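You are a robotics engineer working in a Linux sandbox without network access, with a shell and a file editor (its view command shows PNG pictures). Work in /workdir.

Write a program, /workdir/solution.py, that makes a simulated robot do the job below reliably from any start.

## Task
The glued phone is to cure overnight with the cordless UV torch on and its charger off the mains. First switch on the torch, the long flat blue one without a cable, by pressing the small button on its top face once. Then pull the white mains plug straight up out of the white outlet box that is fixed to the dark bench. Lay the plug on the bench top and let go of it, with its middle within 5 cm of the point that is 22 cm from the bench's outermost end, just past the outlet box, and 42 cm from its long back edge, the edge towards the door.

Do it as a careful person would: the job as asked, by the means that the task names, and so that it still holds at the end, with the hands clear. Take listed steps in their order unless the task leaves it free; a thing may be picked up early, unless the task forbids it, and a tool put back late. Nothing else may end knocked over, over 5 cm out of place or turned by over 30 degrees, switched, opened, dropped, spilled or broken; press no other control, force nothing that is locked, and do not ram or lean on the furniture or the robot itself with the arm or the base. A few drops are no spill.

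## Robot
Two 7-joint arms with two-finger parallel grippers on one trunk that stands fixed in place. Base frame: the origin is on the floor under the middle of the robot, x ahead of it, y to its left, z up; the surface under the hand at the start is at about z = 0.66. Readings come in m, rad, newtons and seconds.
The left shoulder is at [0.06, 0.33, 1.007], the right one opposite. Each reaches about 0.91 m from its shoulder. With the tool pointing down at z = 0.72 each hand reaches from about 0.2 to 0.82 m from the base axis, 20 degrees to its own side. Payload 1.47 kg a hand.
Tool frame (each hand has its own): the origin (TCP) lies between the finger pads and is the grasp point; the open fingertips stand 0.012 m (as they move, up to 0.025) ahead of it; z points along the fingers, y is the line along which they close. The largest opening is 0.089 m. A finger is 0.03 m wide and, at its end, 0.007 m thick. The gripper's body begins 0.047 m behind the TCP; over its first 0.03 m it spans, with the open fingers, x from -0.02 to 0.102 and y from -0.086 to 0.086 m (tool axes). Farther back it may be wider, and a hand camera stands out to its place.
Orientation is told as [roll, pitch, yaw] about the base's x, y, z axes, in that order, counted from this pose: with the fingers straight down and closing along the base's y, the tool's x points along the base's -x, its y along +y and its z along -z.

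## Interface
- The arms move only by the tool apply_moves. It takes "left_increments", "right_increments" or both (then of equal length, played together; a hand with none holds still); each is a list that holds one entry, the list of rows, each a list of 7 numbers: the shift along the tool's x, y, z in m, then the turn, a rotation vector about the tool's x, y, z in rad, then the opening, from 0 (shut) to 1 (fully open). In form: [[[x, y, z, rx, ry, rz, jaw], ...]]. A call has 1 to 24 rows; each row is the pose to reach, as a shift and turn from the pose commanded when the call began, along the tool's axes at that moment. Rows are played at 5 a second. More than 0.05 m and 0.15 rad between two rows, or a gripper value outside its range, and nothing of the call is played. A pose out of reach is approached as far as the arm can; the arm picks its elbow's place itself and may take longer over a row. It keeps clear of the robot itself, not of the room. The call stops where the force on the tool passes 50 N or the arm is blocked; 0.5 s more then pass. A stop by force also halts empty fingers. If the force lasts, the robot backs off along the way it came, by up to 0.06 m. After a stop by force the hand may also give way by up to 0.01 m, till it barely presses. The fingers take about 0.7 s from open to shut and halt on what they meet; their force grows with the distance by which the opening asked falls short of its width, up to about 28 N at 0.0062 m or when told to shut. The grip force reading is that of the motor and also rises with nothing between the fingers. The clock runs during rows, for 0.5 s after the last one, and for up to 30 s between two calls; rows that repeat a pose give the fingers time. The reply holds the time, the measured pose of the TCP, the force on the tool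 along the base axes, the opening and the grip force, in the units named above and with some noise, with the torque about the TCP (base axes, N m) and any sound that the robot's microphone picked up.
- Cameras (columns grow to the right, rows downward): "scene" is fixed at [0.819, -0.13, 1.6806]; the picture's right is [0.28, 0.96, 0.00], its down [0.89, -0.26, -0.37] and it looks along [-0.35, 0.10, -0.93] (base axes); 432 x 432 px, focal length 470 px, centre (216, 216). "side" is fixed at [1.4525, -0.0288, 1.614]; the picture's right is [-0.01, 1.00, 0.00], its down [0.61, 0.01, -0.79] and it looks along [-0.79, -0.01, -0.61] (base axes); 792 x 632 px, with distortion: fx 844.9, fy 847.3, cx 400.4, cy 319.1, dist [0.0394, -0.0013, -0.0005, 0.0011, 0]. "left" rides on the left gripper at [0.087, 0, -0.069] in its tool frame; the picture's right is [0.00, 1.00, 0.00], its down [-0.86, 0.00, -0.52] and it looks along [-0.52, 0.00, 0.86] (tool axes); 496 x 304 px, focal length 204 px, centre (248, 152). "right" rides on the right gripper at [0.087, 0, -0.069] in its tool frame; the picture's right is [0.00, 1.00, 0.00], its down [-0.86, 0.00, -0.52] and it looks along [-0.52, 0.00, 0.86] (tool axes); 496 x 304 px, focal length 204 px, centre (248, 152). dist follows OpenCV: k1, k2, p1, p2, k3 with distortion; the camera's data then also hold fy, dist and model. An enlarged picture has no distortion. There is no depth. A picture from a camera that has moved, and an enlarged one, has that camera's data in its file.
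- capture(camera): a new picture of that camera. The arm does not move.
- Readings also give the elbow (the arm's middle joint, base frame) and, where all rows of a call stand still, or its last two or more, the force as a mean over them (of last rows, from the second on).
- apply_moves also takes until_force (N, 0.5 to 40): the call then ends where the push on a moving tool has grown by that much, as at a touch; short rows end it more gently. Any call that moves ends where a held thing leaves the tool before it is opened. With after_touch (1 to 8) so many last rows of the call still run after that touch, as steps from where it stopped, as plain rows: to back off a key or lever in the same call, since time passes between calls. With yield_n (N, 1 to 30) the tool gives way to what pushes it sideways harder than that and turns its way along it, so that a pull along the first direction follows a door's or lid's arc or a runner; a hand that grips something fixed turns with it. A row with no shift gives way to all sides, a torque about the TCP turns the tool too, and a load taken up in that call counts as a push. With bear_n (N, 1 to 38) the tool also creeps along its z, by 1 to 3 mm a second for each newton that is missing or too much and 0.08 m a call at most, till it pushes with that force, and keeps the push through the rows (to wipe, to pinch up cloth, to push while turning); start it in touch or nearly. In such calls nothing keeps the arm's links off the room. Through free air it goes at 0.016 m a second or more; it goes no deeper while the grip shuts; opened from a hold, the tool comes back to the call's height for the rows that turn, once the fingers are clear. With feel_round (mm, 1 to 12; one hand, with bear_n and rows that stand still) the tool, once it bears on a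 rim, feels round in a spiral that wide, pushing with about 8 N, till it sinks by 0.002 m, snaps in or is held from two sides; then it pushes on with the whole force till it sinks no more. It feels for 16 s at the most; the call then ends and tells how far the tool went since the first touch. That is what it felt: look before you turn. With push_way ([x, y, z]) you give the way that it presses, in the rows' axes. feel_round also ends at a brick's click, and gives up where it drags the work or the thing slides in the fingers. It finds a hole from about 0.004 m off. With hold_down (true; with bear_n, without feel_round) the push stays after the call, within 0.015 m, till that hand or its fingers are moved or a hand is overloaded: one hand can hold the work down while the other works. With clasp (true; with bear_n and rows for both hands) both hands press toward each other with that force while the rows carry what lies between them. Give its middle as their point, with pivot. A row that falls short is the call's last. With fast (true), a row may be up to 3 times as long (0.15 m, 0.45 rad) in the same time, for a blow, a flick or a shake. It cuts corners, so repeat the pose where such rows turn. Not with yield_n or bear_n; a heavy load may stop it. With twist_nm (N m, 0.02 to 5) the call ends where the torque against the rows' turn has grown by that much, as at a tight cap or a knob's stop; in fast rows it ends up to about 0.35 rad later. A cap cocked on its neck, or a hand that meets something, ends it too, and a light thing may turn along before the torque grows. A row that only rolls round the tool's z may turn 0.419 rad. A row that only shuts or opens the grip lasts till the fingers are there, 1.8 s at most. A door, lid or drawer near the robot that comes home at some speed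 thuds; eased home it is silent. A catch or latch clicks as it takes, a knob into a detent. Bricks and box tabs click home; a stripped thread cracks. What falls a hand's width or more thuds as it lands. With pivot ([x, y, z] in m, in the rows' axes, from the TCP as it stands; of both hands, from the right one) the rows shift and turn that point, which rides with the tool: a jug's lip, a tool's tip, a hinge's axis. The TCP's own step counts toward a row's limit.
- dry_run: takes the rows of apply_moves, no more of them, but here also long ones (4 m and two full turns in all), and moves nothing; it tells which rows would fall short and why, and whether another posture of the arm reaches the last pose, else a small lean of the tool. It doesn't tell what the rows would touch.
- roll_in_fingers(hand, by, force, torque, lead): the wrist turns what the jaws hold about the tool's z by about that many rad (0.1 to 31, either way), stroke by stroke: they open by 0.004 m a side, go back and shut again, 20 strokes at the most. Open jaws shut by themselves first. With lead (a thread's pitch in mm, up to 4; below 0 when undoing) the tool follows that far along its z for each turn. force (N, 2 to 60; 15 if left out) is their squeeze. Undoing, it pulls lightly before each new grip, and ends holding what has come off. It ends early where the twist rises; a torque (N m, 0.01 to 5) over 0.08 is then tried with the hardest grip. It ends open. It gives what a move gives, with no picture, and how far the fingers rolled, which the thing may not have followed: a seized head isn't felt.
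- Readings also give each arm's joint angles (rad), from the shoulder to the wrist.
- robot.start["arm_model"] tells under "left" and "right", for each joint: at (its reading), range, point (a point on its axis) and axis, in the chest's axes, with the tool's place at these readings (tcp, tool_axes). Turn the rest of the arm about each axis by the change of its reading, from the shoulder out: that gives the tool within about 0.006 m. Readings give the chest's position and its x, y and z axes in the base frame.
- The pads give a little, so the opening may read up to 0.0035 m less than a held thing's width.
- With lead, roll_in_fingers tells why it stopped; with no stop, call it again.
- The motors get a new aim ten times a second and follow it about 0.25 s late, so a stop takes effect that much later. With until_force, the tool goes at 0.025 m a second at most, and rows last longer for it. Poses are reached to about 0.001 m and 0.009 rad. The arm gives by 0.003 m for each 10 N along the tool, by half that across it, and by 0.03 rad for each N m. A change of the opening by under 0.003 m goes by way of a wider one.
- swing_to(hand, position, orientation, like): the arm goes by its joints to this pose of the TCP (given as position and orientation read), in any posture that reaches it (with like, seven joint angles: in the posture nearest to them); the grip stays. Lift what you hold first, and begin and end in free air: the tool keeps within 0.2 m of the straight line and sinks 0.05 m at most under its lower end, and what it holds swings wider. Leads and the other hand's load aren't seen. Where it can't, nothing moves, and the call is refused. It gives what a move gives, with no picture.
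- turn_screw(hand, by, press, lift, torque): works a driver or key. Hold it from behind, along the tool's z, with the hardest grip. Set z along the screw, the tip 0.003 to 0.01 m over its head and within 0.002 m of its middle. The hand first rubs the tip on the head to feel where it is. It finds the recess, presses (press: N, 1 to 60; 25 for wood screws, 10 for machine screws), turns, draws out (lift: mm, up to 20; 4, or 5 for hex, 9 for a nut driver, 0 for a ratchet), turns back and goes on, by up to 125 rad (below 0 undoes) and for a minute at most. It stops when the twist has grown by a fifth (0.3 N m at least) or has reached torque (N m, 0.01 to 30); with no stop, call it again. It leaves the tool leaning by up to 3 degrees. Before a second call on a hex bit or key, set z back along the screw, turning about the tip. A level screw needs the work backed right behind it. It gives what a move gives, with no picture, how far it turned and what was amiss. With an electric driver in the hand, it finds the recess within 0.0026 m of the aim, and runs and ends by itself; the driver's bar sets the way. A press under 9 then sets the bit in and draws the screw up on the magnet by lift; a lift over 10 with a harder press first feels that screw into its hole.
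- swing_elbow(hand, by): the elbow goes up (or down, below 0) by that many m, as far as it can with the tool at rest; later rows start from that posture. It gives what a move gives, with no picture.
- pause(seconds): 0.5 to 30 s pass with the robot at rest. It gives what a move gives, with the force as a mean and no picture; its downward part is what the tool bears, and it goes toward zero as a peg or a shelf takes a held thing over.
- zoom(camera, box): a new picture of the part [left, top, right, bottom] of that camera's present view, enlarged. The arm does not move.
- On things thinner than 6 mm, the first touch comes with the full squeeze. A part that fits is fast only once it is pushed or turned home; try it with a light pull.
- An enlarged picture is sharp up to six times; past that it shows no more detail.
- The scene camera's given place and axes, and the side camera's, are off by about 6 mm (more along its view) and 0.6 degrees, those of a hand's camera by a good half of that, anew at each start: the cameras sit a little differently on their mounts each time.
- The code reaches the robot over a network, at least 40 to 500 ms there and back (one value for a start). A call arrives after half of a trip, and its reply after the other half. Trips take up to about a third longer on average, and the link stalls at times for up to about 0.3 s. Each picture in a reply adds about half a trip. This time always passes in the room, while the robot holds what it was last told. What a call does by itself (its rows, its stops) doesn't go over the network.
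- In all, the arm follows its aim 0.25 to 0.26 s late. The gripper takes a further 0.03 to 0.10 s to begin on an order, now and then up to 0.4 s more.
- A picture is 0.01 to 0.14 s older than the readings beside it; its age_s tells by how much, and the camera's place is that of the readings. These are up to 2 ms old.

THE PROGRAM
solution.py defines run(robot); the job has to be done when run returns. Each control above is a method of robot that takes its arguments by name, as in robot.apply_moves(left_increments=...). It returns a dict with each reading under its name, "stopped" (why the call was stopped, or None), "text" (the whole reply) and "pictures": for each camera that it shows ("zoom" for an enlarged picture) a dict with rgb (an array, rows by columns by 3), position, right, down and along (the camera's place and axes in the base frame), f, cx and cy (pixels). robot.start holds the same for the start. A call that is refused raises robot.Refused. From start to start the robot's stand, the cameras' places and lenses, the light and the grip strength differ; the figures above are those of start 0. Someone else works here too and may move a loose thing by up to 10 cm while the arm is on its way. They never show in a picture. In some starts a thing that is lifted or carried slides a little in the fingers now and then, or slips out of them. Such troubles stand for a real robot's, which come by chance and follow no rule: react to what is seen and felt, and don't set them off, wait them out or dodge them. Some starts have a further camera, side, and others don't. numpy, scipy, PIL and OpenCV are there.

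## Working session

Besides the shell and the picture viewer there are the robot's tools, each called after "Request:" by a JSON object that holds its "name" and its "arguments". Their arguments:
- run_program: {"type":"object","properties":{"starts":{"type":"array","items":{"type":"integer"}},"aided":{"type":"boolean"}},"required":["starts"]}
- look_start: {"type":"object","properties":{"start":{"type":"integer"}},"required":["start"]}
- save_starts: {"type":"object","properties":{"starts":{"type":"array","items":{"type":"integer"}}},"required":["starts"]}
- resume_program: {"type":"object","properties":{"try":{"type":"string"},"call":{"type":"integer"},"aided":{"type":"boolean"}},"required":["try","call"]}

Start 0 reads:
time: 0.0
left_position: [0.3552, 0.1654, 1.0909]
left_orientation: [0.0, 0.0, 0.0]
left_force: [0.3, 0.2, -0.9]
left_ft_torque: [-0.01, -0.02, 0.02]
left_grip_width: 0.0888
left_grasp_force: 0.0
left_joint angles: [1.075, -0.531, -0.415, 2.129, -0.206, 1.506, -2.417]
left_elbow: [0.0256, 0.433, 1.2813]
right_position: [0.529, -0.2665, 1.0065]
right_orientation: [0.0, -0.002, -0.002]
right_force: [-1.1, -0.3, 0.5]
right_ft_torque: [-0.01, 0.01, 0.0]
right_grip_width: 0.0888
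right_grasp_force: 0.0
right_joint angles: [-1.349, 0.428, 1.689, 1.92, -0.442, 1.302, -2.665]
right_elbow: [0.136, -0.4327, 1.2765]
chest position: [-0.0, -0.0, 1.0072]
chest axes: [[1.0, -0.0002, 0.0], [0.0002, 1.0, 0.0], [0.0, 0.0, 1.0]]
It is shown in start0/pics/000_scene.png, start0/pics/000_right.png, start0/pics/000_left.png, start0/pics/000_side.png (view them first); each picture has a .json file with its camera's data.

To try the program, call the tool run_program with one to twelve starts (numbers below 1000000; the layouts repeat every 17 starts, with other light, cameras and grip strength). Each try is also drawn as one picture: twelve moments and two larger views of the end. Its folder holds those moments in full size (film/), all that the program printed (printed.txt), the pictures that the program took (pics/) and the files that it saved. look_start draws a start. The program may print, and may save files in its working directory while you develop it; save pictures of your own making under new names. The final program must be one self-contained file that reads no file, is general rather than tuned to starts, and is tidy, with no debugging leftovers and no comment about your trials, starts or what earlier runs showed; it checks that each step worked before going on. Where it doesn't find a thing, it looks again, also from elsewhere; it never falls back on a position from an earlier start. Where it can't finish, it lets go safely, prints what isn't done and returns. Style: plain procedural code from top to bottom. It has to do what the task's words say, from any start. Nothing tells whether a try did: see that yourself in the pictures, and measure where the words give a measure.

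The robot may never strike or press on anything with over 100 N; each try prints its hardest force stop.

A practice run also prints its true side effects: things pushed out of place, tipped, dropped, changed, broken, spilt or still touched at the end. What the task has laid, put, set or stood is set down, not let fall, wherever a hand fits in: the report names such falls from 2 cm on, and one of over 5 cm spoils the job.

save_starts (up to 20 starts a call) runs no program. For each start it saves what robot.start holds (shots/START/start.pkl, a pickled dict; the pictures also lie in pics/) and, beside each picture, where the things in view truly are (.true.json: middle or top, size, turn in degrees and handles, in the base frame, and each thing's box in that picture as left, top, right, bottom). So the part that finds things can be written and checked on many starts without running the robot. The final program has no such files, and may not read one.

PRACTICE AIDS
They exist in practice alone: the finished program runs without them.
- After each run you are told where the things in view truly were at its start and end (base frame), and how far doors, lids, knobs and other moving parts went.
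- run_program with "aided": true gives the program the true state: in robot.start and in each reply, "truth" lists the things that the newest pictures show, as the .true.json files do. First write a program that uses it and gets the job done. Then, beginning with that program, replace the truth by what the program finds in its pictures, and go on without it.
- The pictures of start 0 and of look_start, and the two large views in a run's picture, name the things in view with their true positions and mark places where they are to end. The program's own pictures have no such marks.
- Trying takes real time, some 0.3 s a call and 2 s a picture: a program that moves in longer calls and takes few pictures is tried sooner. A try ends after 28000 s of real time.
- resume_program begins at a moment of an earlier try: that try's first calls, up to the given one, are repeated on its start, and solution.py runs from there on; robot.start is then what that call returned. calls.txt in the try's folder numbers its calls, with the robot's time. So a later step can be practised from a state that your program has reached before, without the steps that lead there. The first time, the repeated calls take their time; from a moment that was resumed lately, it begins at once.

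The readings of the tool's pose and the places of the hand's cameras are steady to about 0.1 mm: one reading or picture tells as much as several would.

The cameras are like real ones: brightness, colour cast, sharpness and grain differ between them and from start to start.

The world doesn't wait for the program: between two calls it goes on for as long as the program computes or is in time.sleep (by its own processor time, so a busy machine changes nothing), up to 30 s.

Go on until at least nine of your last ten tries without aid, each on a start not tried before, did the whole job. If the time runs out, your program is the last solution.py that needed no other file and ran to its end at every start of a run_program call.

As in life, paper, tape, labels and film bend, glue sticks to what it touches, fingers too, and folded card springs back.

```bash
cd /workdir; ls -laR . | head -50; cat start0/pics/*.json
```

```text
.:
total 16
drwxr-xr-x  4 agent agent 4096 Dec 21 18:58 .
drwxr-xr-x 22 root  root  4096 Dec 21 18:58 ..
drwxr-xr-x  2 agent agent 4096 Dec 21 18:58 pics
drwxr-xr-x  3 agent agent 4096 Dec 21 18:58 start0

./pics:
total 8
drwxr-xr-x 2 agent agent 4096 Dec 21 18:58 .
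drwxr-xr-x 4 agent agent 4096 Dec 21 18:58 ..

./start0:
total 12
drwxr-xr-x 3 agent agent 4096 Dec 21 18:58 .
drwxr-xr-x 4 agent agent 4096 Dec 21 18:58 ..
drwxr-xr-x 2 agent agent 4096 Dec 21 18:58 pics

./start0/pics:
total 1352
drwxr-xr-x 2 agent agent   4096 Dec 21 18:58 .
drwxr-xr-x 3 agent agent   4096 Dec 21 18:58 ..
-rw-r--r-- 1 agent agent    190 Jan  1  1970 000_left.json
-rw-r--r-- 1 agent agent 241009 Jan  1  1970 000_left.png
-rw-r--r-- 1 agent agent    194 Jan  1  1970 000_right.json
-rw-r--r-- 1 agent agent 186027 Jan  1  1970 000_right.png
-rw-r--r-- 1 agent agent    194 Jan  1  1970 000_scene.json
-rw-r--r-- 1 agent agent 299651 Jan  1  1970 000_scene.png
-rw-r--r-- 1 agent agent    276 Jan  1  1970 000_side.json
-rw-r--r-- 1 agent agent 625695 Jan  1  1970 000_side.png
{"position": [0.2685, 0.1661, 1.16], "right": [-0.0002, 1.0, 0.0005], "down": [0.8556, -0.0, 0.5176], "along": [0.5176, 0.0005, -0.8556], "f": 203.8, "cx": 248.0, "cy": 152.0, "age_s": 0.02}{"position": [0.4426, -0.2666, 1.0757], "right": [0.0011, 1.0, 0.0001], "down": [0.855, -0.001, 0.5187], "along": [0.5187, -0.0005, -0.855], "f": 203.8, "cx": 248.0, "cy": 152.0, "age_s": 0.051}{"position": [0.819, -0.13, 1.6806], "right": [0.2807, 0.9598, 0.0], "down": [0.893, -0.2611, -0.3666], "along": [-0.3518, 0.1029, -0.9304], "f": 469.7, "cx": 216.0, "cy": 216.0, "age_s": 0.079}{"position": [1.4525, -0.0288, 1.614], "right": [-0.0149, 0.9999, 0.0], "down": [0.6075, 0.009, -0.7942], "along": [-0.7942, -0.0118, -0.6076], "f": 844.9, "cx": 400.4, "cy": 319.1, "fy": 847.3, "dist": [0.0394, -0.0013, -0.0005, 0.0011, 0], "model": "radial", "age_s": 0.096}
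```

View /workdir/start0/pics/000_scene.png

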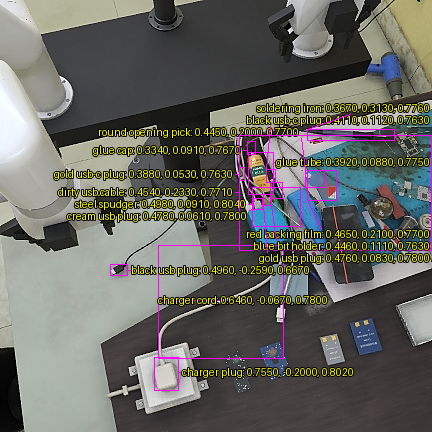

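View /workdir/start0/pics/000_right.png

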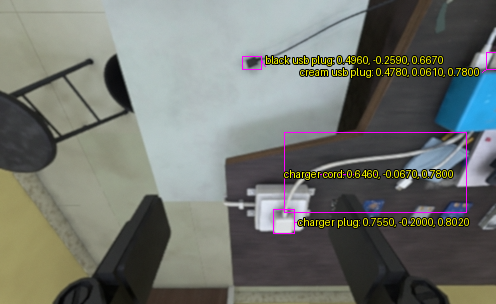

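View /workdir/start0/pics/000_left.png

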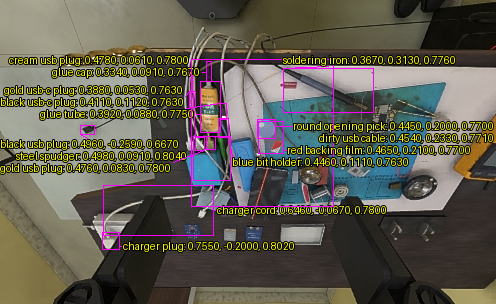

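View /workdir/start0/pics/000_side.png

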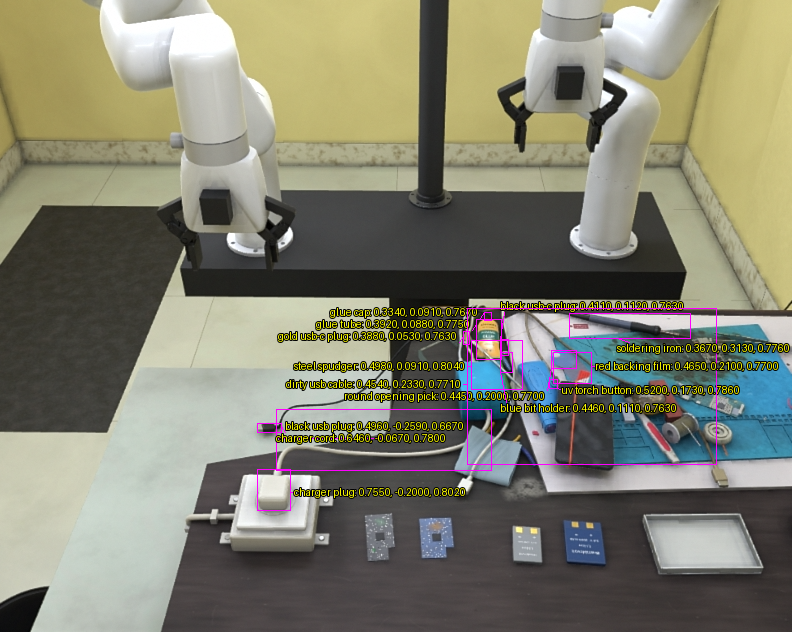

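Request:
{"name": "save_starts", "arguments": {"starts": [0,1,2,3,4,5,6,7,8,9,10,11,12,13,14,15,16]}}

```text
shots/0: start.pkl, pics/000_scene.true.json, pics/000_right.true.json, pics/000_left.true.json, pics/000_side.true.json
shots/1: start.pkl, pics/000_scene.true.json, pics/000_right.true.json, pics/000_left.true.json, pics/000_side.true.json
shots/2: start.pkl, pics/000_scene.true.json, pics/000_right.true.json, pics/000_left.true.json, pics/000_side.true.json
shots/3: start.pkl, pics/000_scene.true.json, pics/000_right.true.json, pics/000_left.true.json, pics/000_side.true.json
shots/4: start.pkl, pics/000_scene.true.json, pics/000_right.true.json, pics/000_left.true.json, pics/000_side.true.json
shots/5: start.pkl, pics/000_scene.true.json, pics/000_right.true.json, pics/000_left.true.json, pics/000_side.true.json
shots/6: start.pkl, pics/000_scene.true.json, pics/000_right.true.json, pics/000_left.true.json, pics/000_side.true.json
shots/7: start.pkl, pics/000_scene.true.json, pics/000_right.true.json, pics/000_left.true.json, pics/000_side.true.json
shots/8: start.pkl, pics/000_scene.true.json, pics/000_right.true.json, pics/000_left.true.json, pics/000_side.true.json
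shots/9: start.pkl, pics/000_scene.true.json, pics/000_right.true.json, pics/000_left.true.json, pics/000_side.true.json
shots/10: start.pkl, pics/000_scene.true.json, pics/000_right.true.json, pics/000_left.true.json, pics/000_side.true.json
shots/11: start.pkl, pics/000_scene.true.json, pics/000_right.true.json, pics/000_left.true.json, pics/000_side.true.json
shots/12: start.pkl, pics/000_scene.true.json, pics/000_right.true.json, pics/000_left.true.json, pics/000_side.true.json
shots/13: start.pkl, pics/000_scene.true.json, pics/000_right.true.json, pics/000_left.true.json, pics/000_side.true.json
shots/14: start.pkl, pics/000_scene.true.json, pics/000_right.true.json, pics/000_left.true.json, pics/000_side.true.json
shots/15: start.pkl, pics/000_scene.true.json, pics/000_right.true.json, pics/000_left.true.json, pics/000_side.true.json
shots/16: start.pkl, pics/000_scene.true.json, pics/000_right.true.json, pics/000_left.true.json, pics/000_side.true.json
```

Request:
{"name": "look_start", "arguments": {"start": 1}}

```text
time: 0.0
left_position: [0.4364, 0.1538, 1.0715]
left_orientation: [0.0, 0.0, 0.0]
left_force: [0.7, 0.5, 0.5]
left_ft_torque: [0.01, 0.0, -0.02]
left_grip_width: 0.0888
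left_grasp_force: 0.2
left_joint angles: [0.698, -0.222, -0.23, 1.969, -0.051, 1.389, -2.66]
left_elbow: [0.0587, 0.3508, 1.3051]
right_position: [0.4078, -0.2187, 1.0532]
right_orientation: [0.0, 0.0, -0.002]
right_force: [-0.1, -0.4, 0.6]
right_ft_torque: [0.02, 0.04, -0.02]
right_grip_width: 0.089
right_grasp_force: 0.2
right_joint angles: [1.365, -0.62, -0.794, 2.152, -0.431, 1.463, -2.419]
right_elbow: [0.0672, -0.4772, 1.2674]
chest position: [0.0001, -0.0001, 1.007]
chest axes: [[1.0, -0.0002, 0.0], [0.0002, 1.0, 0.0], [0.0, 0.0, 1.0]]
pictures: runs/002_start1/pics/000_scene.png, runs/002_start1/pics/000_right.png, runs/002_start1/pics/000_left.png, runs/002_start1/pics/000_side.png
```

```bash
cd /workdir; ls shots/0/pics; cat shots/0/pics/000_side.true.json; echo; python3 -c "
import pickle
d=pickle.load(open('shots/0/start.pkl','rb'))
for k,v in d.items():
    if k!='pictures': print(k,repr(v)[:1500])
print({k:list(v) for k,v in d['pictures'].items()})
"; nproc; python3 -V; python3 -c "import cv2,scipy,numpy;print(cv2.__version__,scipy.__version__,numpy.__version__)"
```

```text
000_left.json
000_left.png
000_left.true.json
000_right.json
000_right.png
000_right.true.json
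000_scene.json
000_scene.png
000_scene.true.json
000_side.json
000_side.png
000_side.true.json
{"time_s": 0.0, "things": [{"name": "uv torch button", "centre": [0.52, 0.173, 0.786], "moves": "slides", "axis": [0.0, 0.0, -1.0], "now": -0.0, "shut_open": [0.0, 0.002], "box": [549, 379, 557, 388]}, {"name": "charger plug", "centre": [0.755, -0.2, 0.802], "size": [0.036, 0.04, 0.043], "yaw": -90.0, "tilt": 0, "foot_top_z": [0.78, 0.823], "box": [257, 469, 290, 510]}, {"name": "charger cord", "centre": [0.646, -0.067, 0.78], "corners": [[0.724, -0.2, 0.813], [0.595, 0.074, 0.777], [0.571, 0.073, 0.78], [0.686, -0.194, 0.813]], "top_z": 0.817, "box": [276, 409, 491, 470]}, {"name": "glue tube", "centre": [0.392, 0.088, 0.775], "size": [0.038, 0.023, 0.112], "yaw": -93.0, "tilt": 98, "foot_top_z": [0.756, 0.794], "box": [476, 319, 501, 359]}, {"name": "steel spudger", "centre": [0.498, 0.091, 0.804], "size": [0.005, 0.125, 0.004], "yaw": 121.0, "tilt": 0, "foot_top_z": [0.802, 0.806], "box": [471, 340, 522, 389]}, {"name": "glue cap", "centre": [0.334, 0.091, 0.767], "size": [0.01, 0.01, 0.034], "yaw": -93.0, "tilt": 98, "foot_top_z": [0.759, 0.774], "box": [484, 312, 491, 320]}, {"name": "round opening pick", "centre": [0.445, 0.2, 0.77], "size": [0.038, 0.043, 0.001], "yaw": -90.0, "tilt": 0, "foot_top_z": [0.77, 0.77], "box": [551, 350, 576, 368]}, {"name": "black usb-c plug", "centre": [0.411, 0.112, 0.763], "size": [0.01, 0.006, 0.017], "yaw": -86.0, "tilt": 90, "foot_top_z": [0.76, 0.766], "box": [500, 339, 508, 355]}, {"name": "dirty usb cable", "centre": [0.454, 0.233, 0.771], "corners": [[0.662, 0.37, 0.77], [0.662, 0.37, 0.77], [0.316, 0.123, 0.769], [0.371, 0.055, 0.763]], "top_z": 0.774, "box": [467, 308, 716, 464]}, {"name": "red backing film", "centre": [0.465, 0.21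, 0.77], "size": [0.057, 0.076, 0.0], "yaw": -90.0, "tilt": 1, "foot_top_z": [0.77, 0.771], "box": [553, 352, 591, 383]}, {"name": "black usb plug", "centre": [0.496, -0.259, 0.667], "size": [0.016, 0.008, 0.02], "yaw": -160.0, "tilt": 106, "foot_top_z": [0.66, 0.673], "box": [257, 423, 281, 432]}, {"name": "blue bit holder", "centre": [0.446, 0.111, 0.763], "size": [0.008, 0.042, 0.007], "yaw": -71.0, "tilt": 1, "foot_top_z": [0.759, 0.767], "box": [500, 352, 512, 372]}, {"name": "gold usb plug", "centre": [0.476, 0.083, 0.78], "size": [0.016, 0.008, 0.02], "yaw": -85.0, "tilt": 90, "foot_top_z": [0.776, 0.784]}, {"name": "soldering iron", "centre": [0.367, 0.313, 0.776], "size": [0.018, 0.191, 0.017], "yaw": -23.0, "tilt": 6, "foot_top_z": [0.761, 0.791], "box": [569, 313, 690, 338]}, {"name": "gold usb-c plug", "centre": [0.388, 0.053, 0.763], "size": [0.01, 0.006, 0.017], "yaw": -96.0, "tilt": 90, "foot_top_z": [0.76, 0.766], "box": [463, 331, 469, 344]}, {"name": "cream usb plug", "centre": [0.478, 0.061, 0.78], "size": [0.016, 0.008, 0.02], "yaw": -85.0, "tilt": 90, "foot_top_z": [0.776, 0.784]}]}
stopped None
text 'time: 0.0\nleft_position: [0.3552, 0.1654, 1.0909]\nleft_orientation: [0.0, 0.0, 0.0]\nleft_force: [0.3, 0.2, -0.9]\nleft_ft_torque: [-0.01, -0.02, 0.02]\nleft_grip_width: 0.0888\nleft_grasp_force: 0.0\nleft_joint angles: [1.075, -0.531, -0.415, 2.129, -0.206, 1.506, -2.417]\nleft_elbow: [0.0256, 0.433, 1.2813]\nright_position: [0.529, -0.2665, 1.0065]\nright_orientation: [0.0, -0.002, -0.002]\nright_force: [-1.1, -0.3, 0.5]\nright_ft_torque: [-0.01, 0.01, 0.0]\nright_grip_width: 0.0888\nright_grasp_force: 0.0\nright_joint angles: [-1.349, 0.428, 1.689, 1.92, -0.442, 1.302, -2.665]\nright_elbow: [0.136, -0.4327, 1.2765]\nchest position: [-0.0, -0.0, 1.0072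]\nchest axes: [[1.0, -0.0002, 0.0], [0.0002, 1.0, 0.0], [0.0, 0.0, 1.0]]'
time 0.0
left_position [0.3552, 0.1654, 1.0909]
left_orientation [0.0, 0.0, 0.0]
left_force [0.3, 0.2, -0.9]
left_ft_torque [-0.01, -0.02, 0.02]
left_grip_width 0.0888
left_grasp_force 0.0
left_joint angles [1.075, -0.531, -0.415, 2.129, -0.206, 1.506, -2.417]
left_elbow [0.0256, 0.433, 1.2813]
right_position [0.529, -0.2665, 1.0065]
right_orientation [0.0, -0.002, -0.002]
right_force [-1.1, -0.3, 0.5]
right_ft_torque [-0.01, 0.01, 0.0]
right_grip_width 0.0888
right_grasp_force 0.0
right_joint angles [-1.349, 0.428, 1.689, 1.92, -0.442, 1.302, -2.665]
right_elbow [0.136, -0.4327, 1.2765]
chest position [-0.0, -0.0, 1.0072]
chest axes [[1.0, -0.0002, 0.0], [0.0002, 1.0, 0.0], [0.0, 0.0, 1.0]]
arm_model {'left': {'at': [1.07495, -0.52971, -0.41556, 2.1293, -0.20595, 1.50552, -2.41693], 'range': [[-3.05433, 3.05433], [-2.02458, 2.05949], [-3.05433, 3.05433], [-0.05236, 3.15905], [-3.05433, 3.05433], [-1.65806, 3.10669], [-3.05433, 3.05433]], 'point': [[0.06, 0.33, 0.0], [0.06, 0.33, 0.0], [-0.0104, 0.4602, 0.2528], [0.0279, 0.4338, 0.2771], [0.298, 0.2159, 0.3305], [0.298, 0.2159, 0.3305], [0.3549, 0.1655, 0.2335]], 'axis': [[0.0, 0.0, -1.0], [0.8796, 0.4758, 0.0], [0.2404, -0.4444, -0.863], [0.6389, 0.7417, -0.204], [-0.7471, 0.6615, 0.0653], [0.6629, 0.7487, 0.0001], [0.0, -0.0001, 1.0]], 'slides': [False, False, False, False, False, False, False], 'tcp': [0.3549, 0.1655, 0.0837], 'tool_axes': [[-1.0, 0.0001, 0.0], [0.0001, 1.0, 0.0001], [0.0, 0.0001, -1.0]]}, 'right': {'at': [-1.34984, 0.42795, 1.69018, 1.91916, -0.44209, 1.30254, -2.66425], 'range': [[-3.05433, 3.05433], [-2.02458, 2.05949], [-3.05433, 3.05433], [-0.05236, 3.15905], [-3.05433, 3.05433], [-1.65806, 3.10669], [-3.05433, 3.05433]],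 'point': [[0.06, -0.33, 0.0], [0.06, -0.33, 0.0], [0.0866, -0.4486, 0.2666], [0.1363, -0.4317, 0.2692], [0.4615, -0.3012, 0.2463], [0.4615, -0.3012, 0.2463], [0.5291, -0.2664, 0.1493]], 'axis': [[0.0, 0.0, 1.0], [0.9757, 0.2191, 0.0], [0.0909, -0.4049, 0.9098], [-0.3141, 0.8553, 0.412], [0.8572, 0.4421, -0.2642], [-0.4585, 0.8887, -0.0006], [0.001, -0.0001, -1.0]], 'slides': [False, False, False, False, False, False, False], 'tcp': [0.5293, -0.2664, -0.0005], 'tool_axes': [[-1.0, 
{'scene': ['position', 'right', 'down', 'along', 'f', 'cx', 'cy', 'age_s', 'rgb'], 'right': ['position', 'right', 'down', 'along', 'f', 'cx', 'cy', 'age_s', 'rgb'], 'left': ['position', 'right', 'down', 'along', 'f', 'cx', 'cy', 'age_s', 'rgb'], 'side': ['position', 'right', 'down', 'along', 'f', 'cx', 'cy', 'fy', 'dist', 'model', 'age_s', 'rgb']}
2
Python 3.13.15
4.12.0 1.16.1 2.3.5
```

View /workdir/runs/002_start1/pics/000_side.png

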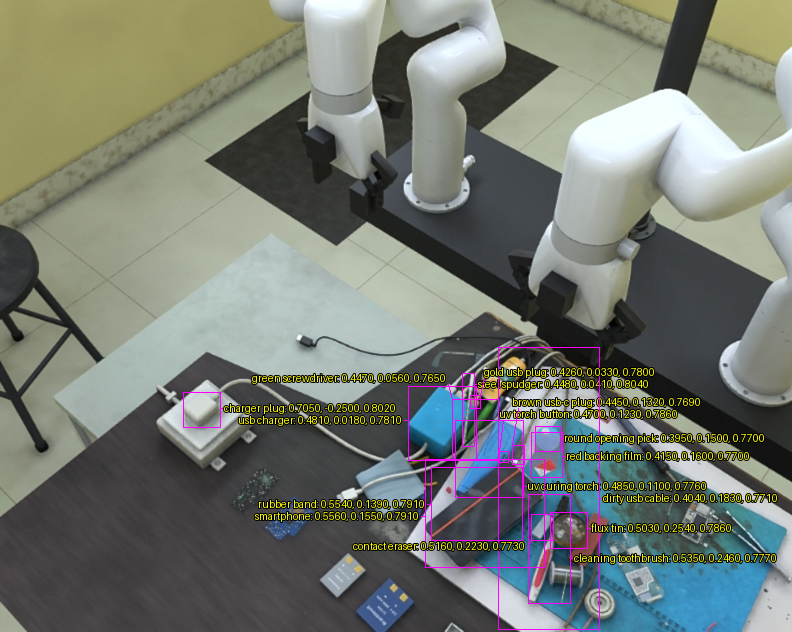

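View /workdir/shots/0/pics/000_side.png

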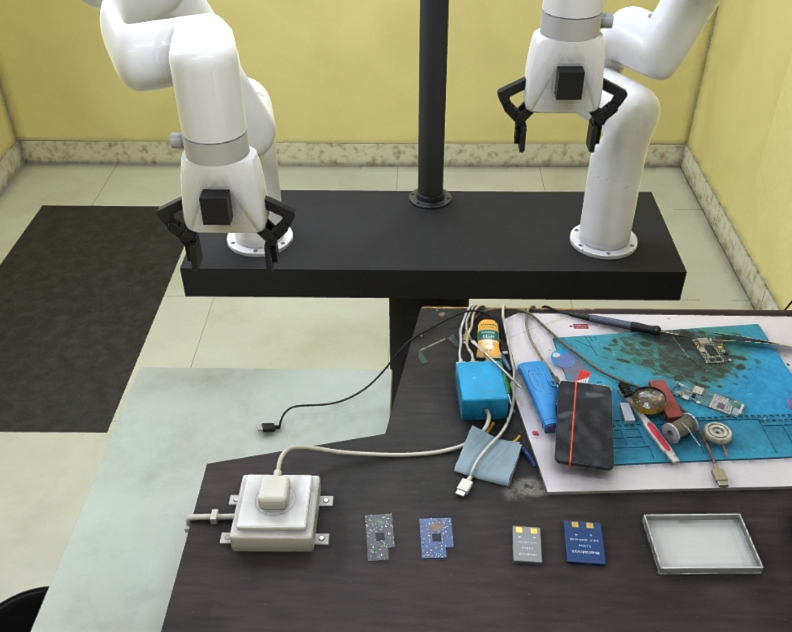

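```bash
cd /workdir; cat > tab.py <<'E'
import json,glob,pickle,sys
for s in range(17):
    T={}
    for f in glob.glob(f'shots/{s}/pics/*.true.json'):
        for t in json.load(open(f))['things']: T[t['name']]=t
    d=pickle.load(open(f'shots/{s}/start.pkl','rb'))
    print(s,list(d['pictures']),d['left_position'],d['right_position'],d['left_orientation'],d['right_orientation'], d['pictures']['scene']['position'], d['pictures']['scene']['f'],d['pictures']['scene']['rgb'].shape, d['pictures']['left']['f'],d['pictures']['left']['rgb'].shape)
    for n in ['uv torch button','uv curing torch','charger plug','smartphone','usb charger']:
        if n in T: print('   ',n,{k:v for k,v in T[n].items() if k not in('name','box')})
    if s==0 or 1: ALL=globals().setdefault('ALL',set()); ALL|=set(T)
print(ALL)
E
python3 tab.py
python3 -c "
from PIL import Image
W=Image.new('RGB',(432*4,432*3))
for i in range(12):
    W.paste(Image.open(f'shots/{i}/pics/000_scene.png').resize((432,432)),(432*(i%4),432*(i//4)))
W.save('pics/m_scene.png')
"
```

```text
0 ['scene', 'right', 'left', 'side'] [0.3552, 0.1654, 1.0909] [0.529, -0.2665, 1.0065] [0.0, 0.0, 0.0] [0.0, -0.002, -0.002] [ 0.819  -0.13    1.6806] 469.7 (432, 432, 3) 203.8 (304, 496, 3)
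    uv torch button {'centre': [0.52, 0.173, 0.786], 'moves': 'slides', 'axis': [0.0, 0.0, -1.0], 'now': -0.0, 'shut_open': [0.0, 0.002]}
    charger plug {'centre': [0.755, -0.2, 0.802], 'size': [0.036, 0.04, 0.043], 'yaw': -90.0, 'tilt': 0, 'foot_top_z': [0.78, 0.823]}
1 ['scene', 'right', 'left', 'side'] [0.4364, 0.1538, 1.0715] [0.4078, -0.2187, 1.0532] [0.0, 0.0, 0.0] [0.0, 0.0, -0.002] [ 0.6906 -0.2083  1.7043] 416.7 (432, 432, 3) 203.8 (304, 496, 3)
    uv torch button {'centre': [0.47, 0.123, 0.786], 'moves': 'slides', 'axis': [0.0, 0.0, -1.0], 'now': -0.0, 'shut_open': [0.0, 0.002]}
    uv curing torch {'centre': [0.485, 0.11, 0.776], 'size': [0.044, 0.132, 0.019], 'yaw': -79.0, 'tilt': 0, 'foot_top_z': [0.766, 0.785]}
    charger plug {'centre': [0.705, -0.25, 0.802], 'size': [0.036, 0.04, 0.043], 'yaw': -90.0, 'tilt': 0, 'foot_top_z': [0.78, 0.823]}
    smartphone {'centre': [0.556, 0.155, 0.791], 'size': [0.076, 0.009, 0.16], 'yaw': -99.0, 'tilt': 90, 'foot_top_z': [0.786, 0.796]}
    usb charger {'centre': [0.481, 0.018, 0.781], 'size': [0.066, 0.042, 0.084], 'yaw': -85.0, 'tilt': 90, 'foot_top_z': [0.76, 0.802]}
2 ['scene', 'right', 'left', 'side'] [0.4251, 0.1826, 1.0685] [0.4091, -0.2167, 1.0988] [0.0, 0.0, 0.0] [0.0, 0.0, 0.0] [ 0.4764 -0.087   1.741 ] 440.7 (432, 432, 3) 203.8 (304, 496, 3)
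    uv torch button {'centre': [0.47, 0.173, 0.786], 'moves': 'slides', 'axis': [0.0, 0.0, -1.0], 'now': -0.0, 'shut_open': [0.0, 0.002]}
    uv curing torch {'centre': [0.485, 0.16, 0.776], 'size': [0.044, 0.132, 0.019], 'yaw': -79.0, 'tilt': 0, 'foot_top_z': [0.766, 0.785]}
    charger plug {'centre': [0.705, -0.2, 0.802], 'size': [0.036, 0.04, 0.043], 'yaw': -90.0, 'tilt': 0, 'foot_top_z': [0.78, 0.823]}
    smartphone {'centre': [0.556, 0.205, 0.791], 'size': [0.076, 0.009, 0.16], 'yaw': -99.0, 'tilt': 90, 'foot_top_z': [0.786, 0.796]}
    usb charger {'centre': [0.481, 0.068, 0.781], 'size': [0.066, 0.042, 0.084], 'yaw': -85.0, 'tilt': 90, 'foot_top_z': [0.76, 0.802]}
3 ['scene', 'right', 'left', 'side'] [0.4395, 0.1448, 1.0001] [0.3983, -0.2354, 1.0966] [0.0, 0.0, 0.0] [0.0, 0.0, 0.0] [ 0.797  -0.0679  1.6884] 537.2 (432, 432, 3) 203.8 (304, 496, 3)
    uv torch button {'centre': [0.52, 0.173, 0.786], 'moves': 'slides', 'axis': [0.0, 0.0, -1.0], 'now': -0.0, 'shut_open': [0.0, 0.002]}
    uv curing torch {'centre': [0.535, 0.16, 0.776], 'size': [0.044, 0.132, 0.019], 'yaw': -79.0, 'tilt': 0, 'foot_top_z': [0.766, 0.785]}
    charger plug {'centre': [0.755, -0.2, 0.802], 'size': [0.036, 0.04, 0.043], 'yaw': -90.0, 'tilt': 0, 'foot_top_z': [0.78, 0.823]}
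4 ['scene', 'right', 'left', 'side'] [0.3831, 0.0815, 1.0885] [0.4188, -0.262, 1.0867] [0.0, 0.0, 0.0] [0.0, 0.0, 0.0] [0.6659 0.067  1.7161] 387.3 (432, 432, 3) 203.8 (304, 496, 3)
    uv torch button {'centre': [0.47, 0.123, 0.786], 'moves': 'slides', 'axis': [0.0, 0.0, -1.0], 'now': -0.0, 'shut_open': [0.0, 0.002]}
    uv curing torch {'centre': [0.485, 0.11, 0.776], 'size': [0.044, 0.132, 0.019], 'yaw': -79.0, 'tilt': 0, 'foot_top_z': [0.766, 0.785]}
    charger plug {'centre': [0.705, -0.25, 0.802], 'size': [0.036, 0.04, 0.043], 'yaw': -90.0, 'tilt': 0, 'foot_top_z': [0.78, 0.823]}
    usb charger {'centre': [0.481, 0.018, 0.781], 'size': [0.066, 0.042, 0.084], 'yaw': -85.0, 'tilt': 90, 'foot_top_z': [0.76, 0.802]}
5 ['scene', 'right', 'left', 'side'] [0.4227, 0.1888, 1.0302] [0.3577, -0.1593, 1.0982] [0.0, 0.0, 0.0] [0.001, 0.0, 0.0] [ 0.4666 -0.0713  1.7432] 405.6 (432, 432, 3) 203.8 (304, 496, 3)
    uv torch button {'centre': [0.47, 0.173, 0.786], 'moves': 'slides', 'axis': [0.0, 0.0, -1.0], 'now': -0.0, 'shut_open': [0.0, 0.002]}
    uv curing torch {'centre': [0.485, 0.16, 0.776], 'size': [0.044, 0.132, 0.019], 'yaw': -79.0, 'tilt': 0, 'foot_top_z': [0.766, 0.785]}
    charger plug {'centre': [0.705, -0.2, 0.802], 'size': [0.036, 0.04, 0.043], 'yaw': -90.0, 'tilt': 0, 'foot_top_z': [0.78, 0.823]}
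    smartphone {'centre': [0.556, 0.205, 0.791], 'size': [0.076, 0.009, 0.16], 'yaw': -99.0, 'tilt': 90, 'foot_top_z': [0.786, 0.796]}
    usb charger {'centre': [0.481, 0.068, 0.781], 'size': [0.066, 0.042, 0.084], 'yaw': -85.0, 'tilt': 90, 'foot_top_z': [0.76, 0.802]}
6 ['scene', 'right', 'left', 'side'] [0.4192, 0.1963, 1.0244] [0.5315, -0.2743, 1.0006] [0.0, 0.0, 0.0] [0.0, -0.002, -0.002] [ 0.7967 -0.0469  1.693 ] 490.2 (432, 432, 3) 203.8 (304, 496, 3)
    uv torch button {'centre': [0.52, 0.173, 0.786], 'moves': 'slides', 'axis': [0.0, 0.0, -1.0], 'now': -0.0, 'shut_open': [0.0, 0.002]}
    uv curing torch {'centre': [0.535, 0.16, 0.776], 'size': [0.044, 0.132, 0.019], 'yaw': -79.0, 'tilt': 0, 'foot_top_z': [0.766, 0.785]}
    charger plug {'centre': [0.755, -0.2, 0.802], 'size': [0.036, 0.04, 0.043], 'yaw': -90.0, 'tilt': 0, 'foot_top_z': [0.78, 0.823]}
7 ['scene', 'right', 'left', 'side'] [0.4454, 0.1257, 1.0109] [0.441, -0.3204, 1.0491] [0.0, 0.0, 0.0] [0.0, 0.0, 0.0] [ 0.7756 -0.1244  1.6909] 505.6 (432, 432, 3) 203.8 (304, 496, 3)
    uv torch button {'centre': [0.47, 0.123, 0.786], 'moves': 'slides', 'axis': [0.0, 0.0, -1.0], 'now': -0.0, 'shut_open': [0.0, 0.002]}
    uv curing torch {'centre': [0.485, 0.11, 0.776], 'size': [0.044, 0.132, 0.019], 'yaw': -79.0, 'tilt': 0, 'foot_top_z': [0.766, 0.785]}
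    charger plug {'centre': [0.705, -0.25, 0.802], 'size': [0.036, 0.04, 0.043], 'yaw': -90.0, 'tilt': 0, 'foot_top_z': [0.78, 0.823]}
    smartphone {'centre': [0.556, 0.155, 0.791], 'size': [0.076, 0.009, 0.16], 'yaw': -99.0, 'tilt': 90, 'foot_top_z': [0.786, 0.796]}
    usb charger {'centre': [0.481, 0.018, 0.781], 'size': [0.066, 0.042, 0.084], 'yaw': -85.0, 'tilt': 90, 'foot_top_z': [0.76, 0.802]}
8 ['scene', 'right', 'left', 'side'] [0.3643, 0.1439, 1.0916] [0.4184, -0.1982, 1.0459] [0.0, 0.0, 0.0] [0.0, -0.001, -0.002] [ 0.3923 -0.0546  1.7391] 417.1 (432, 432, 3) 203.8 (304, 496, 3)
    uv torch button {'centre': [0.47, 0.173, 0.786], 'moves': 'slides', 'axis': [0.0, 0.0, -1.0], 'now': -0.0, 'shut_open': [0.0, 0.002]}
    uv curing torch {'centre': [0.485, 0.16, 0.776], 'size': [0.044, 0.132, 0.019], 'yaw': -79.0, 'tilt': 0, 'foot_top_z': [0.766, 0.785]}
    charger plug {'centre': [0.705, -0.2, 0.802], 'size': [0.036, 0.04, 0.043], 'yaw': -90.0, 'tilt': 0, 'foot_top_z': [0.78, 0.823]}
9 ['scene', 'right', 'left', 'side'] [0.4387, 0.1471, 1.0479] [0.4228, -0.1884, 1.0115] [0.0, 0.0, 0.0] [0.0, 0.0, 0.0] [ 0.7382 -0.1946  1.693 ] 419.1 (432, 432, 3) 203.8 (304, 496, 3)
    uv torch button {'centre': [0.52, 0.173, 0.786], 'moves': 'slides', 'axis': [0.0, 0.0, -1.0], 'now': -0.0, 'shut_open': [0.0, 0.002]}
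    uv curing torch {'centre': [0.535, 0.16, 0.776], 'size': [0.044, 0.132, 0.019], 'yaw': -79.0, 'tilt': 0, 'foot_top_z': [0.766, 0.785]}
    charger plug {'centre': [0.755, -0.2, 0.802], 'size': [0.036, 0.04, 0.043], 'yaw': -90.0, 'tilt': 0, 'foot_top_z': [0.78, 0.823]}
10 ['scene', 'right', 'left', 'side'] [0.3798, 0.0958, 1.1063] [0.4167, -0.2013, 1.0391] [0.0, 0.0, 0.0] [0.0, -0.001, -0.002] [ 0.6459 -0.1201  1.7282] 514.6 (432, 432, 3) 203.8 (304, 496, 3)
    uv torch button {'centre': [0.47, 0.123, 0.786], 'moves': 'slides', 'axis': [0.0, 0.0, -1.0], 'now': -0.0, 'shut_open': [0.0, 0.002]}
    uv curing torch {'centre': [0.485, 0.11, 0.776], 'size': [0.044, 0.132, 0.019], 'yaw': -79.0, 'tilt': 0, 'foot_top_z': [0.766, 0.785]}
    charger plug {'centre': [0.705, -0.25, 0.802], 'size': [0.036, 0.04, 0.043], 'yaw': -90.0, 'tilt': 0, 'foot_top_z': [0.78, 0.823]}
    usb charger {'centre': [0.481, 0.018, 0.781], 'size': [0.066, 0.042, 0.084], 'yaw': -85.0, 'tilt': 90, 'foot_top_z': [0.76, 0.802]}
11 ['scene', 'right', 'left', 'side'] [0.4406, 0.1411, 1.0324] [0.4767, -0.2764, 1.0174] [0.0, 0.0, 0.0] [0.0, 0.0, 0.0] [0.5238 0.2306 2.062 ] 593.5 (432, 432, 3) 203.8 (304, 496, 3)
    uv torch button {'centre': [0.47, 0.173, 0.786], 'moves': 'slides', 'axis': [0.0, 0.0, -1.0], 'now': -0.0, 'shut_open': [0.0, 0.002]}
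    uv curing torch {'centre': [0.485, 0.16, 0.776], 'size': [0.044, 0.132, 0.019], 'yaw': -79.0, 'tilt': 0, 'foot_top_z': [0.766, 0.785]}
    charger plug {'centre': [0.705, -0.2, 0.802], 'size': [0.036, 0.04, 0.043], 'yaw': -90.0, 'tilt': 0, 'foot_top_z': [0.78, 0.823]}
    smartphone {'centre': [0.556, 0.205, 0.791], 'size': [0.076, 0.009, 0.16], 'yaw': -99.0, 'tilt': 90, 'foot_top_z': [0.786, 0.796]}
    usb charger {'centre': [0.481, 0.068, 0.781], 'size': [0.066, 0.042, 0.084], 'yaw': -85.0, 'tilt': 90, 'foot_top_z': [0.76, 0.802]}
12 ['scene', 'right', 'left', 'side'] [0.4414, 0.1386, 1.0097] [0.4076, -0.2194, 1.0553] [0.0, 0.0, 0.0] [0.0, 0.0, 0.0] [0.6786 0.0283 1.7181] 405.9 (432, 432, 3) 203.8 (304, 496, 3)
    uv torch button {'centre': [0.47, 0.123, 0.786], 'moves': 'slides', 'axis': [0.0, 0.0, -1.0], 'now': -0.0, 'shut_open': [0.0, 0.002]}
    uv curing torch {'centre': [0.485, 0.11, 0.776], 'size': [0.044, 0.132, 0.019], 'yaw': -79.0, 'tilt': 0, 'foot_top_z': [0.766, 0.785]}
    charger plug {'centre': [0.705, -0.25, 0.802], 'size': [0.036, 0.04, 0.043], 'yaw': -90.0, 'tilt': 0, 'foot_top_z': [0.78, 0.823]}
    smartphone {'centre': [0.556, 0.155, 0.791], 'size': [0.076, 0.009, 0.16], 'yaw': -99.0, 'tilt': 90, 'foot_top_z': [0.786, 0.796]}
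    usb charger {'centre': [0.481, 0.018, 0.781], 'size': [0.066, 0.042, 0.084], 'yaw': -85.0, 'tilt': 90, 'foot_top_z': [0.76, 0.802]}
13 ['scene', 'right', 'left', 'side'] [0.46, 0.1842, 1.0692] [0.364, -0.1449, 1.0981] [0.0, 0.0, 0.0] [0.0, 0.0, 0.0] [ 0.6451 -0.0164  1.7251] 536.4 (432, 432, 3) 203.8 (304, 496, 3)
    uv torch button {'centre': [0.47, 0.173, 0.786], 'moves': 'slides', 'axis': [0.0, 0.0, -1.0], 'now': -0.0, 'shut_open': [0.0, 0.002]}
    uv curing torch {'centre': [0.485, 0.16, 0.776], 'size': [0.044, 0.132, 0.019], 'yaw': -79.0, 'tilt': 0, 'foot_top_z': [0.766, 0.785]}
    charger plug {'centre': [0.705, -0.2, 0.802], 'size': [0.036, 0.04, 0.043], 'yaw': -90.0, 'tilt': 0, 'foot_top_z': [0.78, 0.823]}
    smartphone {'centre': [0.556, 0.205, 0.791], 'size': [0.076, 0.009, 0.16], 'yaw': -99.0, 'tilt': 90, 'foot_top_z': [0.786, 0.796]}
    usb charger {'centre': [0.481, 0.068, 0.781], 'size': [0.066, 0.042, 0.084], 'yaw': -85.0, 'tilt': 90, 'foot_top_z': [0.76, 0.802]}
14 ['scene', 'right', 'left', 'side'] [0.3843, 0.0753, 1.0872] [0.4124, -0.2102, 1.0542] [0.0, 0.0, 0.0] [0.0, 0.0, -0.002] [0.3248 0.2087 2.0585] 593.5 (432, 432, 3) 203.8 (304, 496, 3)
    uv torch button {'centre': [0.47, 0.123, 0.786], 'moves': 'slides', 'axis': [0.0, 0.0, -1.0], 'now': -0.0, 'shut_open': [0.0, 0.002]}
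    uv curing torch {'centre': [0.485, 0.11, 0.776], 'size': [0.044, 0.132, 0.019], 'yaw': -79.0, 'tilt': 0, 'foot_top_z': [0.766, 0.785]}
    charger plug {'centre': [0.705, -0.25, 0.802], 'size': [0.036, 0.04, 0.043], 'yaw': -90.0, 'tilt': 0, 'foot_top_z': [0.78, 0.823]}
    usb charger {'centre': [0.481, 0.018, 0.781], 'size': [0.066, 0.042, 0.084], 'yaw': -85.0, 'tilt': 90, 'foot_top_z': [0.76, 0.802]}
15 ['scene', 'right', 'left', 'side'] [0.4456, 0.1256, 1.0489] [0.4221, -0.1901, 1.0511] [0.0, 0.0, 0.0] [0.0, -0.001, -0.002] [0.5021 0.1413 1.7277] 419.9 (432, 432, 3) 203.8 (304, 496, 3)
    uv torch button {'centre': [0.47, 0.173, 0.786], 'moves': 'slides', 'axis': [0.0, 0.0, -1.0], 'now': -0.0, 'shut_open': [0.0, 0.002]}
    uv curing torch {'centre': [0.485, 0.16, 0.776], 'size': [0.044, 0.132, 0.019], 'yaw': -79.0, 'tilt': 0, 'foot_top_z': [0.766, 0.785]}
    charger plug {'centre': [0.705, -0.2, 0.802], 'size': [0.036, 0.04, 0.043], 'yaw': -90.0, 'tilt': 0, 'foot_top_z': [0.78, 0.823]}
    smartphone {'centre': [0.556, 0.205, 0.791], 'size': [0.076, 0.009, 0.16], 'yaw': -99.0, 'tilt': 90, 'foot_top_z': [0.786, 0.796]}
    usb charger {'centre': [0.481, 0.068, 0.781], 'size': [0.066, 0.042, 0.084], 'yaw': -85.0, 'tilt': 90, 'foot_top_z': [0.76, 0.802]}
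16 ['scene', 'right', 'left', 'side'] [0.3665, 0.1379, 1.0792] [0.3549, -0.1652, 1.1048] [0.0, 0.0, 0.0] [0.0, 0.0, 0.0] [ 0.3717 -0.0827  1.7349] 396.9 (432, 432, 3) 203.8 (304, 496, 3)
    uv torch button {'centre': [0.47, 0.173, 0.786], 'moves': 'slides', 'axis': [0.0, 0.0, -1.0], 'now': -0.0, 'shut_open': [0.0, 0.002]}
    uv curing torch {'centre': [0.485, 0.16, 0.776], 'size': [0.044, 0.132, 0.019], 'yaw': -79.0, 'tilt': 0, 'foot_top_z': [0.766, 0.785]}
    charger plug {'centre': [0.705, -0.2, 0.802], 'size': [0.036, 0.04, 0.043], 'yaw': -90.0, 'tilt': 0, 'foot_top_z': [0.78, 0.823]}
{'dirty usb cable', 'smartphone', 'flex strip', 'black usb cable', 'steel spudger', 'usb charger', 'rubber block', 'brown usb-c plug', 'charger plug', 'cream usb plug', 'cable tag', 'foil scrap', 'uv torch button', 'glue cap', 'glue tube', 'gold usb-c plug', 'gold usb plug', 'blue bit holder', 'cleaning toothbrush', 'charging port board', 'flux tin', 'green screwdriver', 'black usb-c plug', 'white usb plug', 'black usb plug', 'contact eraser', 'round opening pick', 'rubber band', 'red backing film', 'uv curing torch', 'charger cord', 'soldering iron'}
```

View /workdir/pics/m_scene.png

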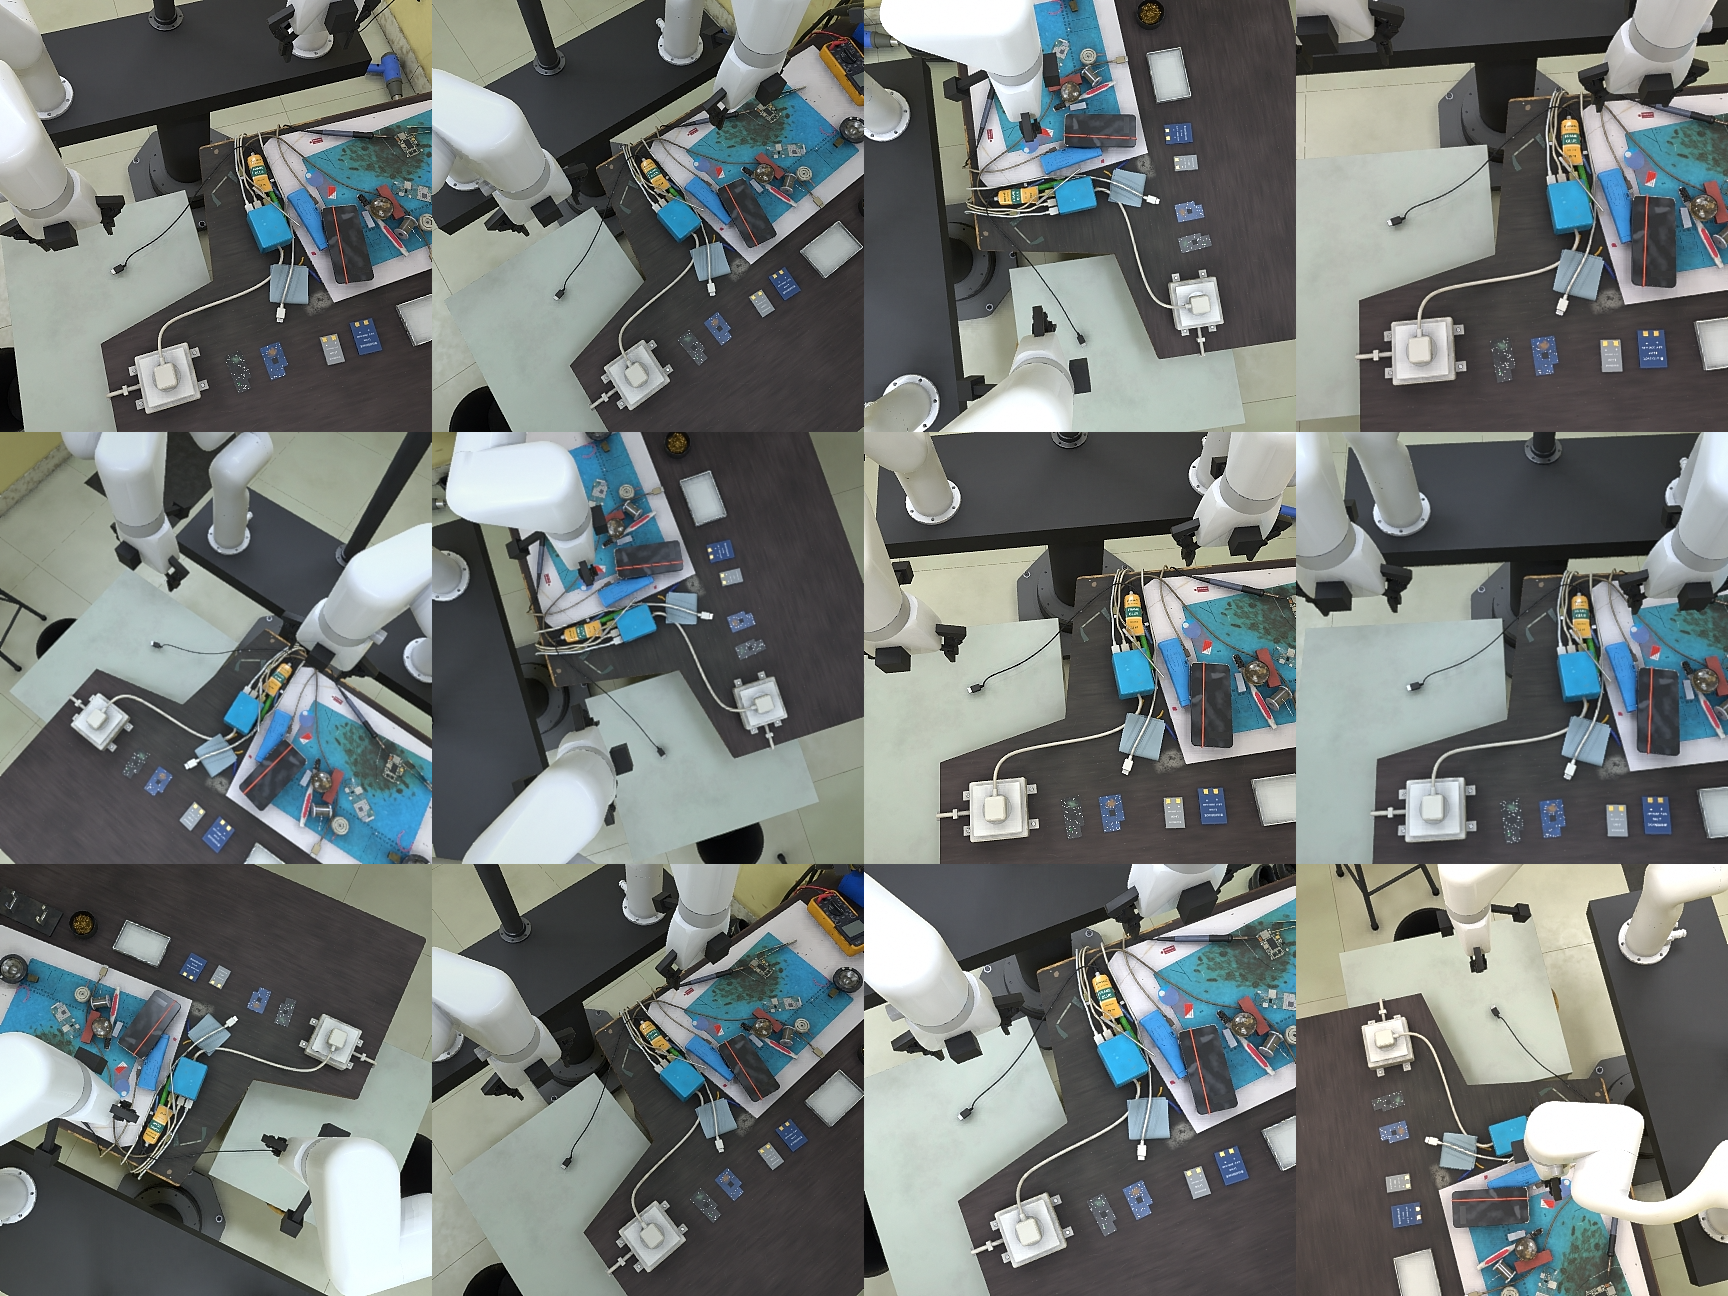

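```bash
cd /workdir; cat > util.py <<'E'
import numpy as np, cv2, pickle, json
from PIL import Image
def load(s): return pickle.load(open(f'/workdir/shots/{s}/start.pkl','rb'))
def loadpic(path):
    c=json.load(open(path.replace('.png','.json')))
    c['rgb']=np.array(Image.open(path).convert('RGB'))
    return c
def project(c,P):
    d=np.asarray(P,float)-np.asarray(c['position'])
    z=d@np.asarray(c['along']); x=d@np.asarray(c['right'])/z; y=d@np.asarray(c['down'])/z
    if c.get('dist') is not None:
        k1,k2,p1,p2,k3=c['dist']; r=x*x+y*y; g=1+k1*r+k2*r*r+k3*r**3
        x,y=x*g+2*p1*x*y+p2*(r+2*x*x), y*g+p1*(r+2*y*y)+2*p2*x*y
    u=c['f']*x+c['cx']; v=c.get('fy',c['f'])*y+c['cy']
    u=np.where(z>0,u,-1e4)
    return u,v
def ortho(c,x0,x1,y0,y1,z,res):
    xs=np.arange(x0,x1,res); ys=np.arange(y0,y1,res)
    X,Y=np.meshgrid(xs,ys,indexing='ij')
    u,v=project(c,np.stack([X,Y,np.full_like(X,z)],-1))
    return cv2.remap(c['rgb'],(u-.5).astype('f4'),(v-.5).astype('f4'),cv2.INTER_LINEAR)
def grid(im,x0,x1,y0,y1,res,step=0.1):
    im=im.copy()
    for x in np.arange(np.ceil(x0/step)*step,x1,step):
        r=int(round((x-x0)/res)); cv2.line(im,(0,r),(im.shape[1],r),(255,255,0),1); cv2.putText(im,f'{x:.2f}',(2,r-2),0,.4,(255,0,0),1)
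    for y in np.arange(np.ceil(y0/step)*step,y1,step):
        r=int(round((y-y0)/res)); cv2.line(im,(r,0),(r,im.shape[0]),(255,255,0),1); cv2.putText(im,f'{y:.2f}',(r+2,12),0,.4,(255,0,0),1)
    return im
def ray(c,u,v):
    d=np.asarray(c['along'])+(u-c['cx'])/c['f']*np.asarray(c['right'])+(v-c['cy'])/c.get('fy',c['f'])*np.asarray(c['down'])
    return d/np.linalg.norm(d)
def hit(c,u,v,z):
    d=ray(c,u,v); p=np.asarray(c['position']); return p+d*(z-p[2])/d[2]
E
python3 -c "
from util import *
d=load(0)
B=(0.1,1.4,-0.6,1.0)
ims=[grid(ortho(d['pictures'][k],*B,0.76,0.002),*B,0.002) for k in ['scene','side','left','right']]
Image.fromarray(np.vstack([np.hstack(ims[:2]),np.hstack(ims[2:])])).save('pics/o0.png')
W=Image.new('RGB',(528*3,421*4))
for i in range(12):
    W.paste(Image.open(f'shots/{i+2}/pics/000_side.png').resize((528,421)),(528*(i%3),421*(i//3)))
W.save('pics/m_side.png')
"
```

```text
(no output)
```

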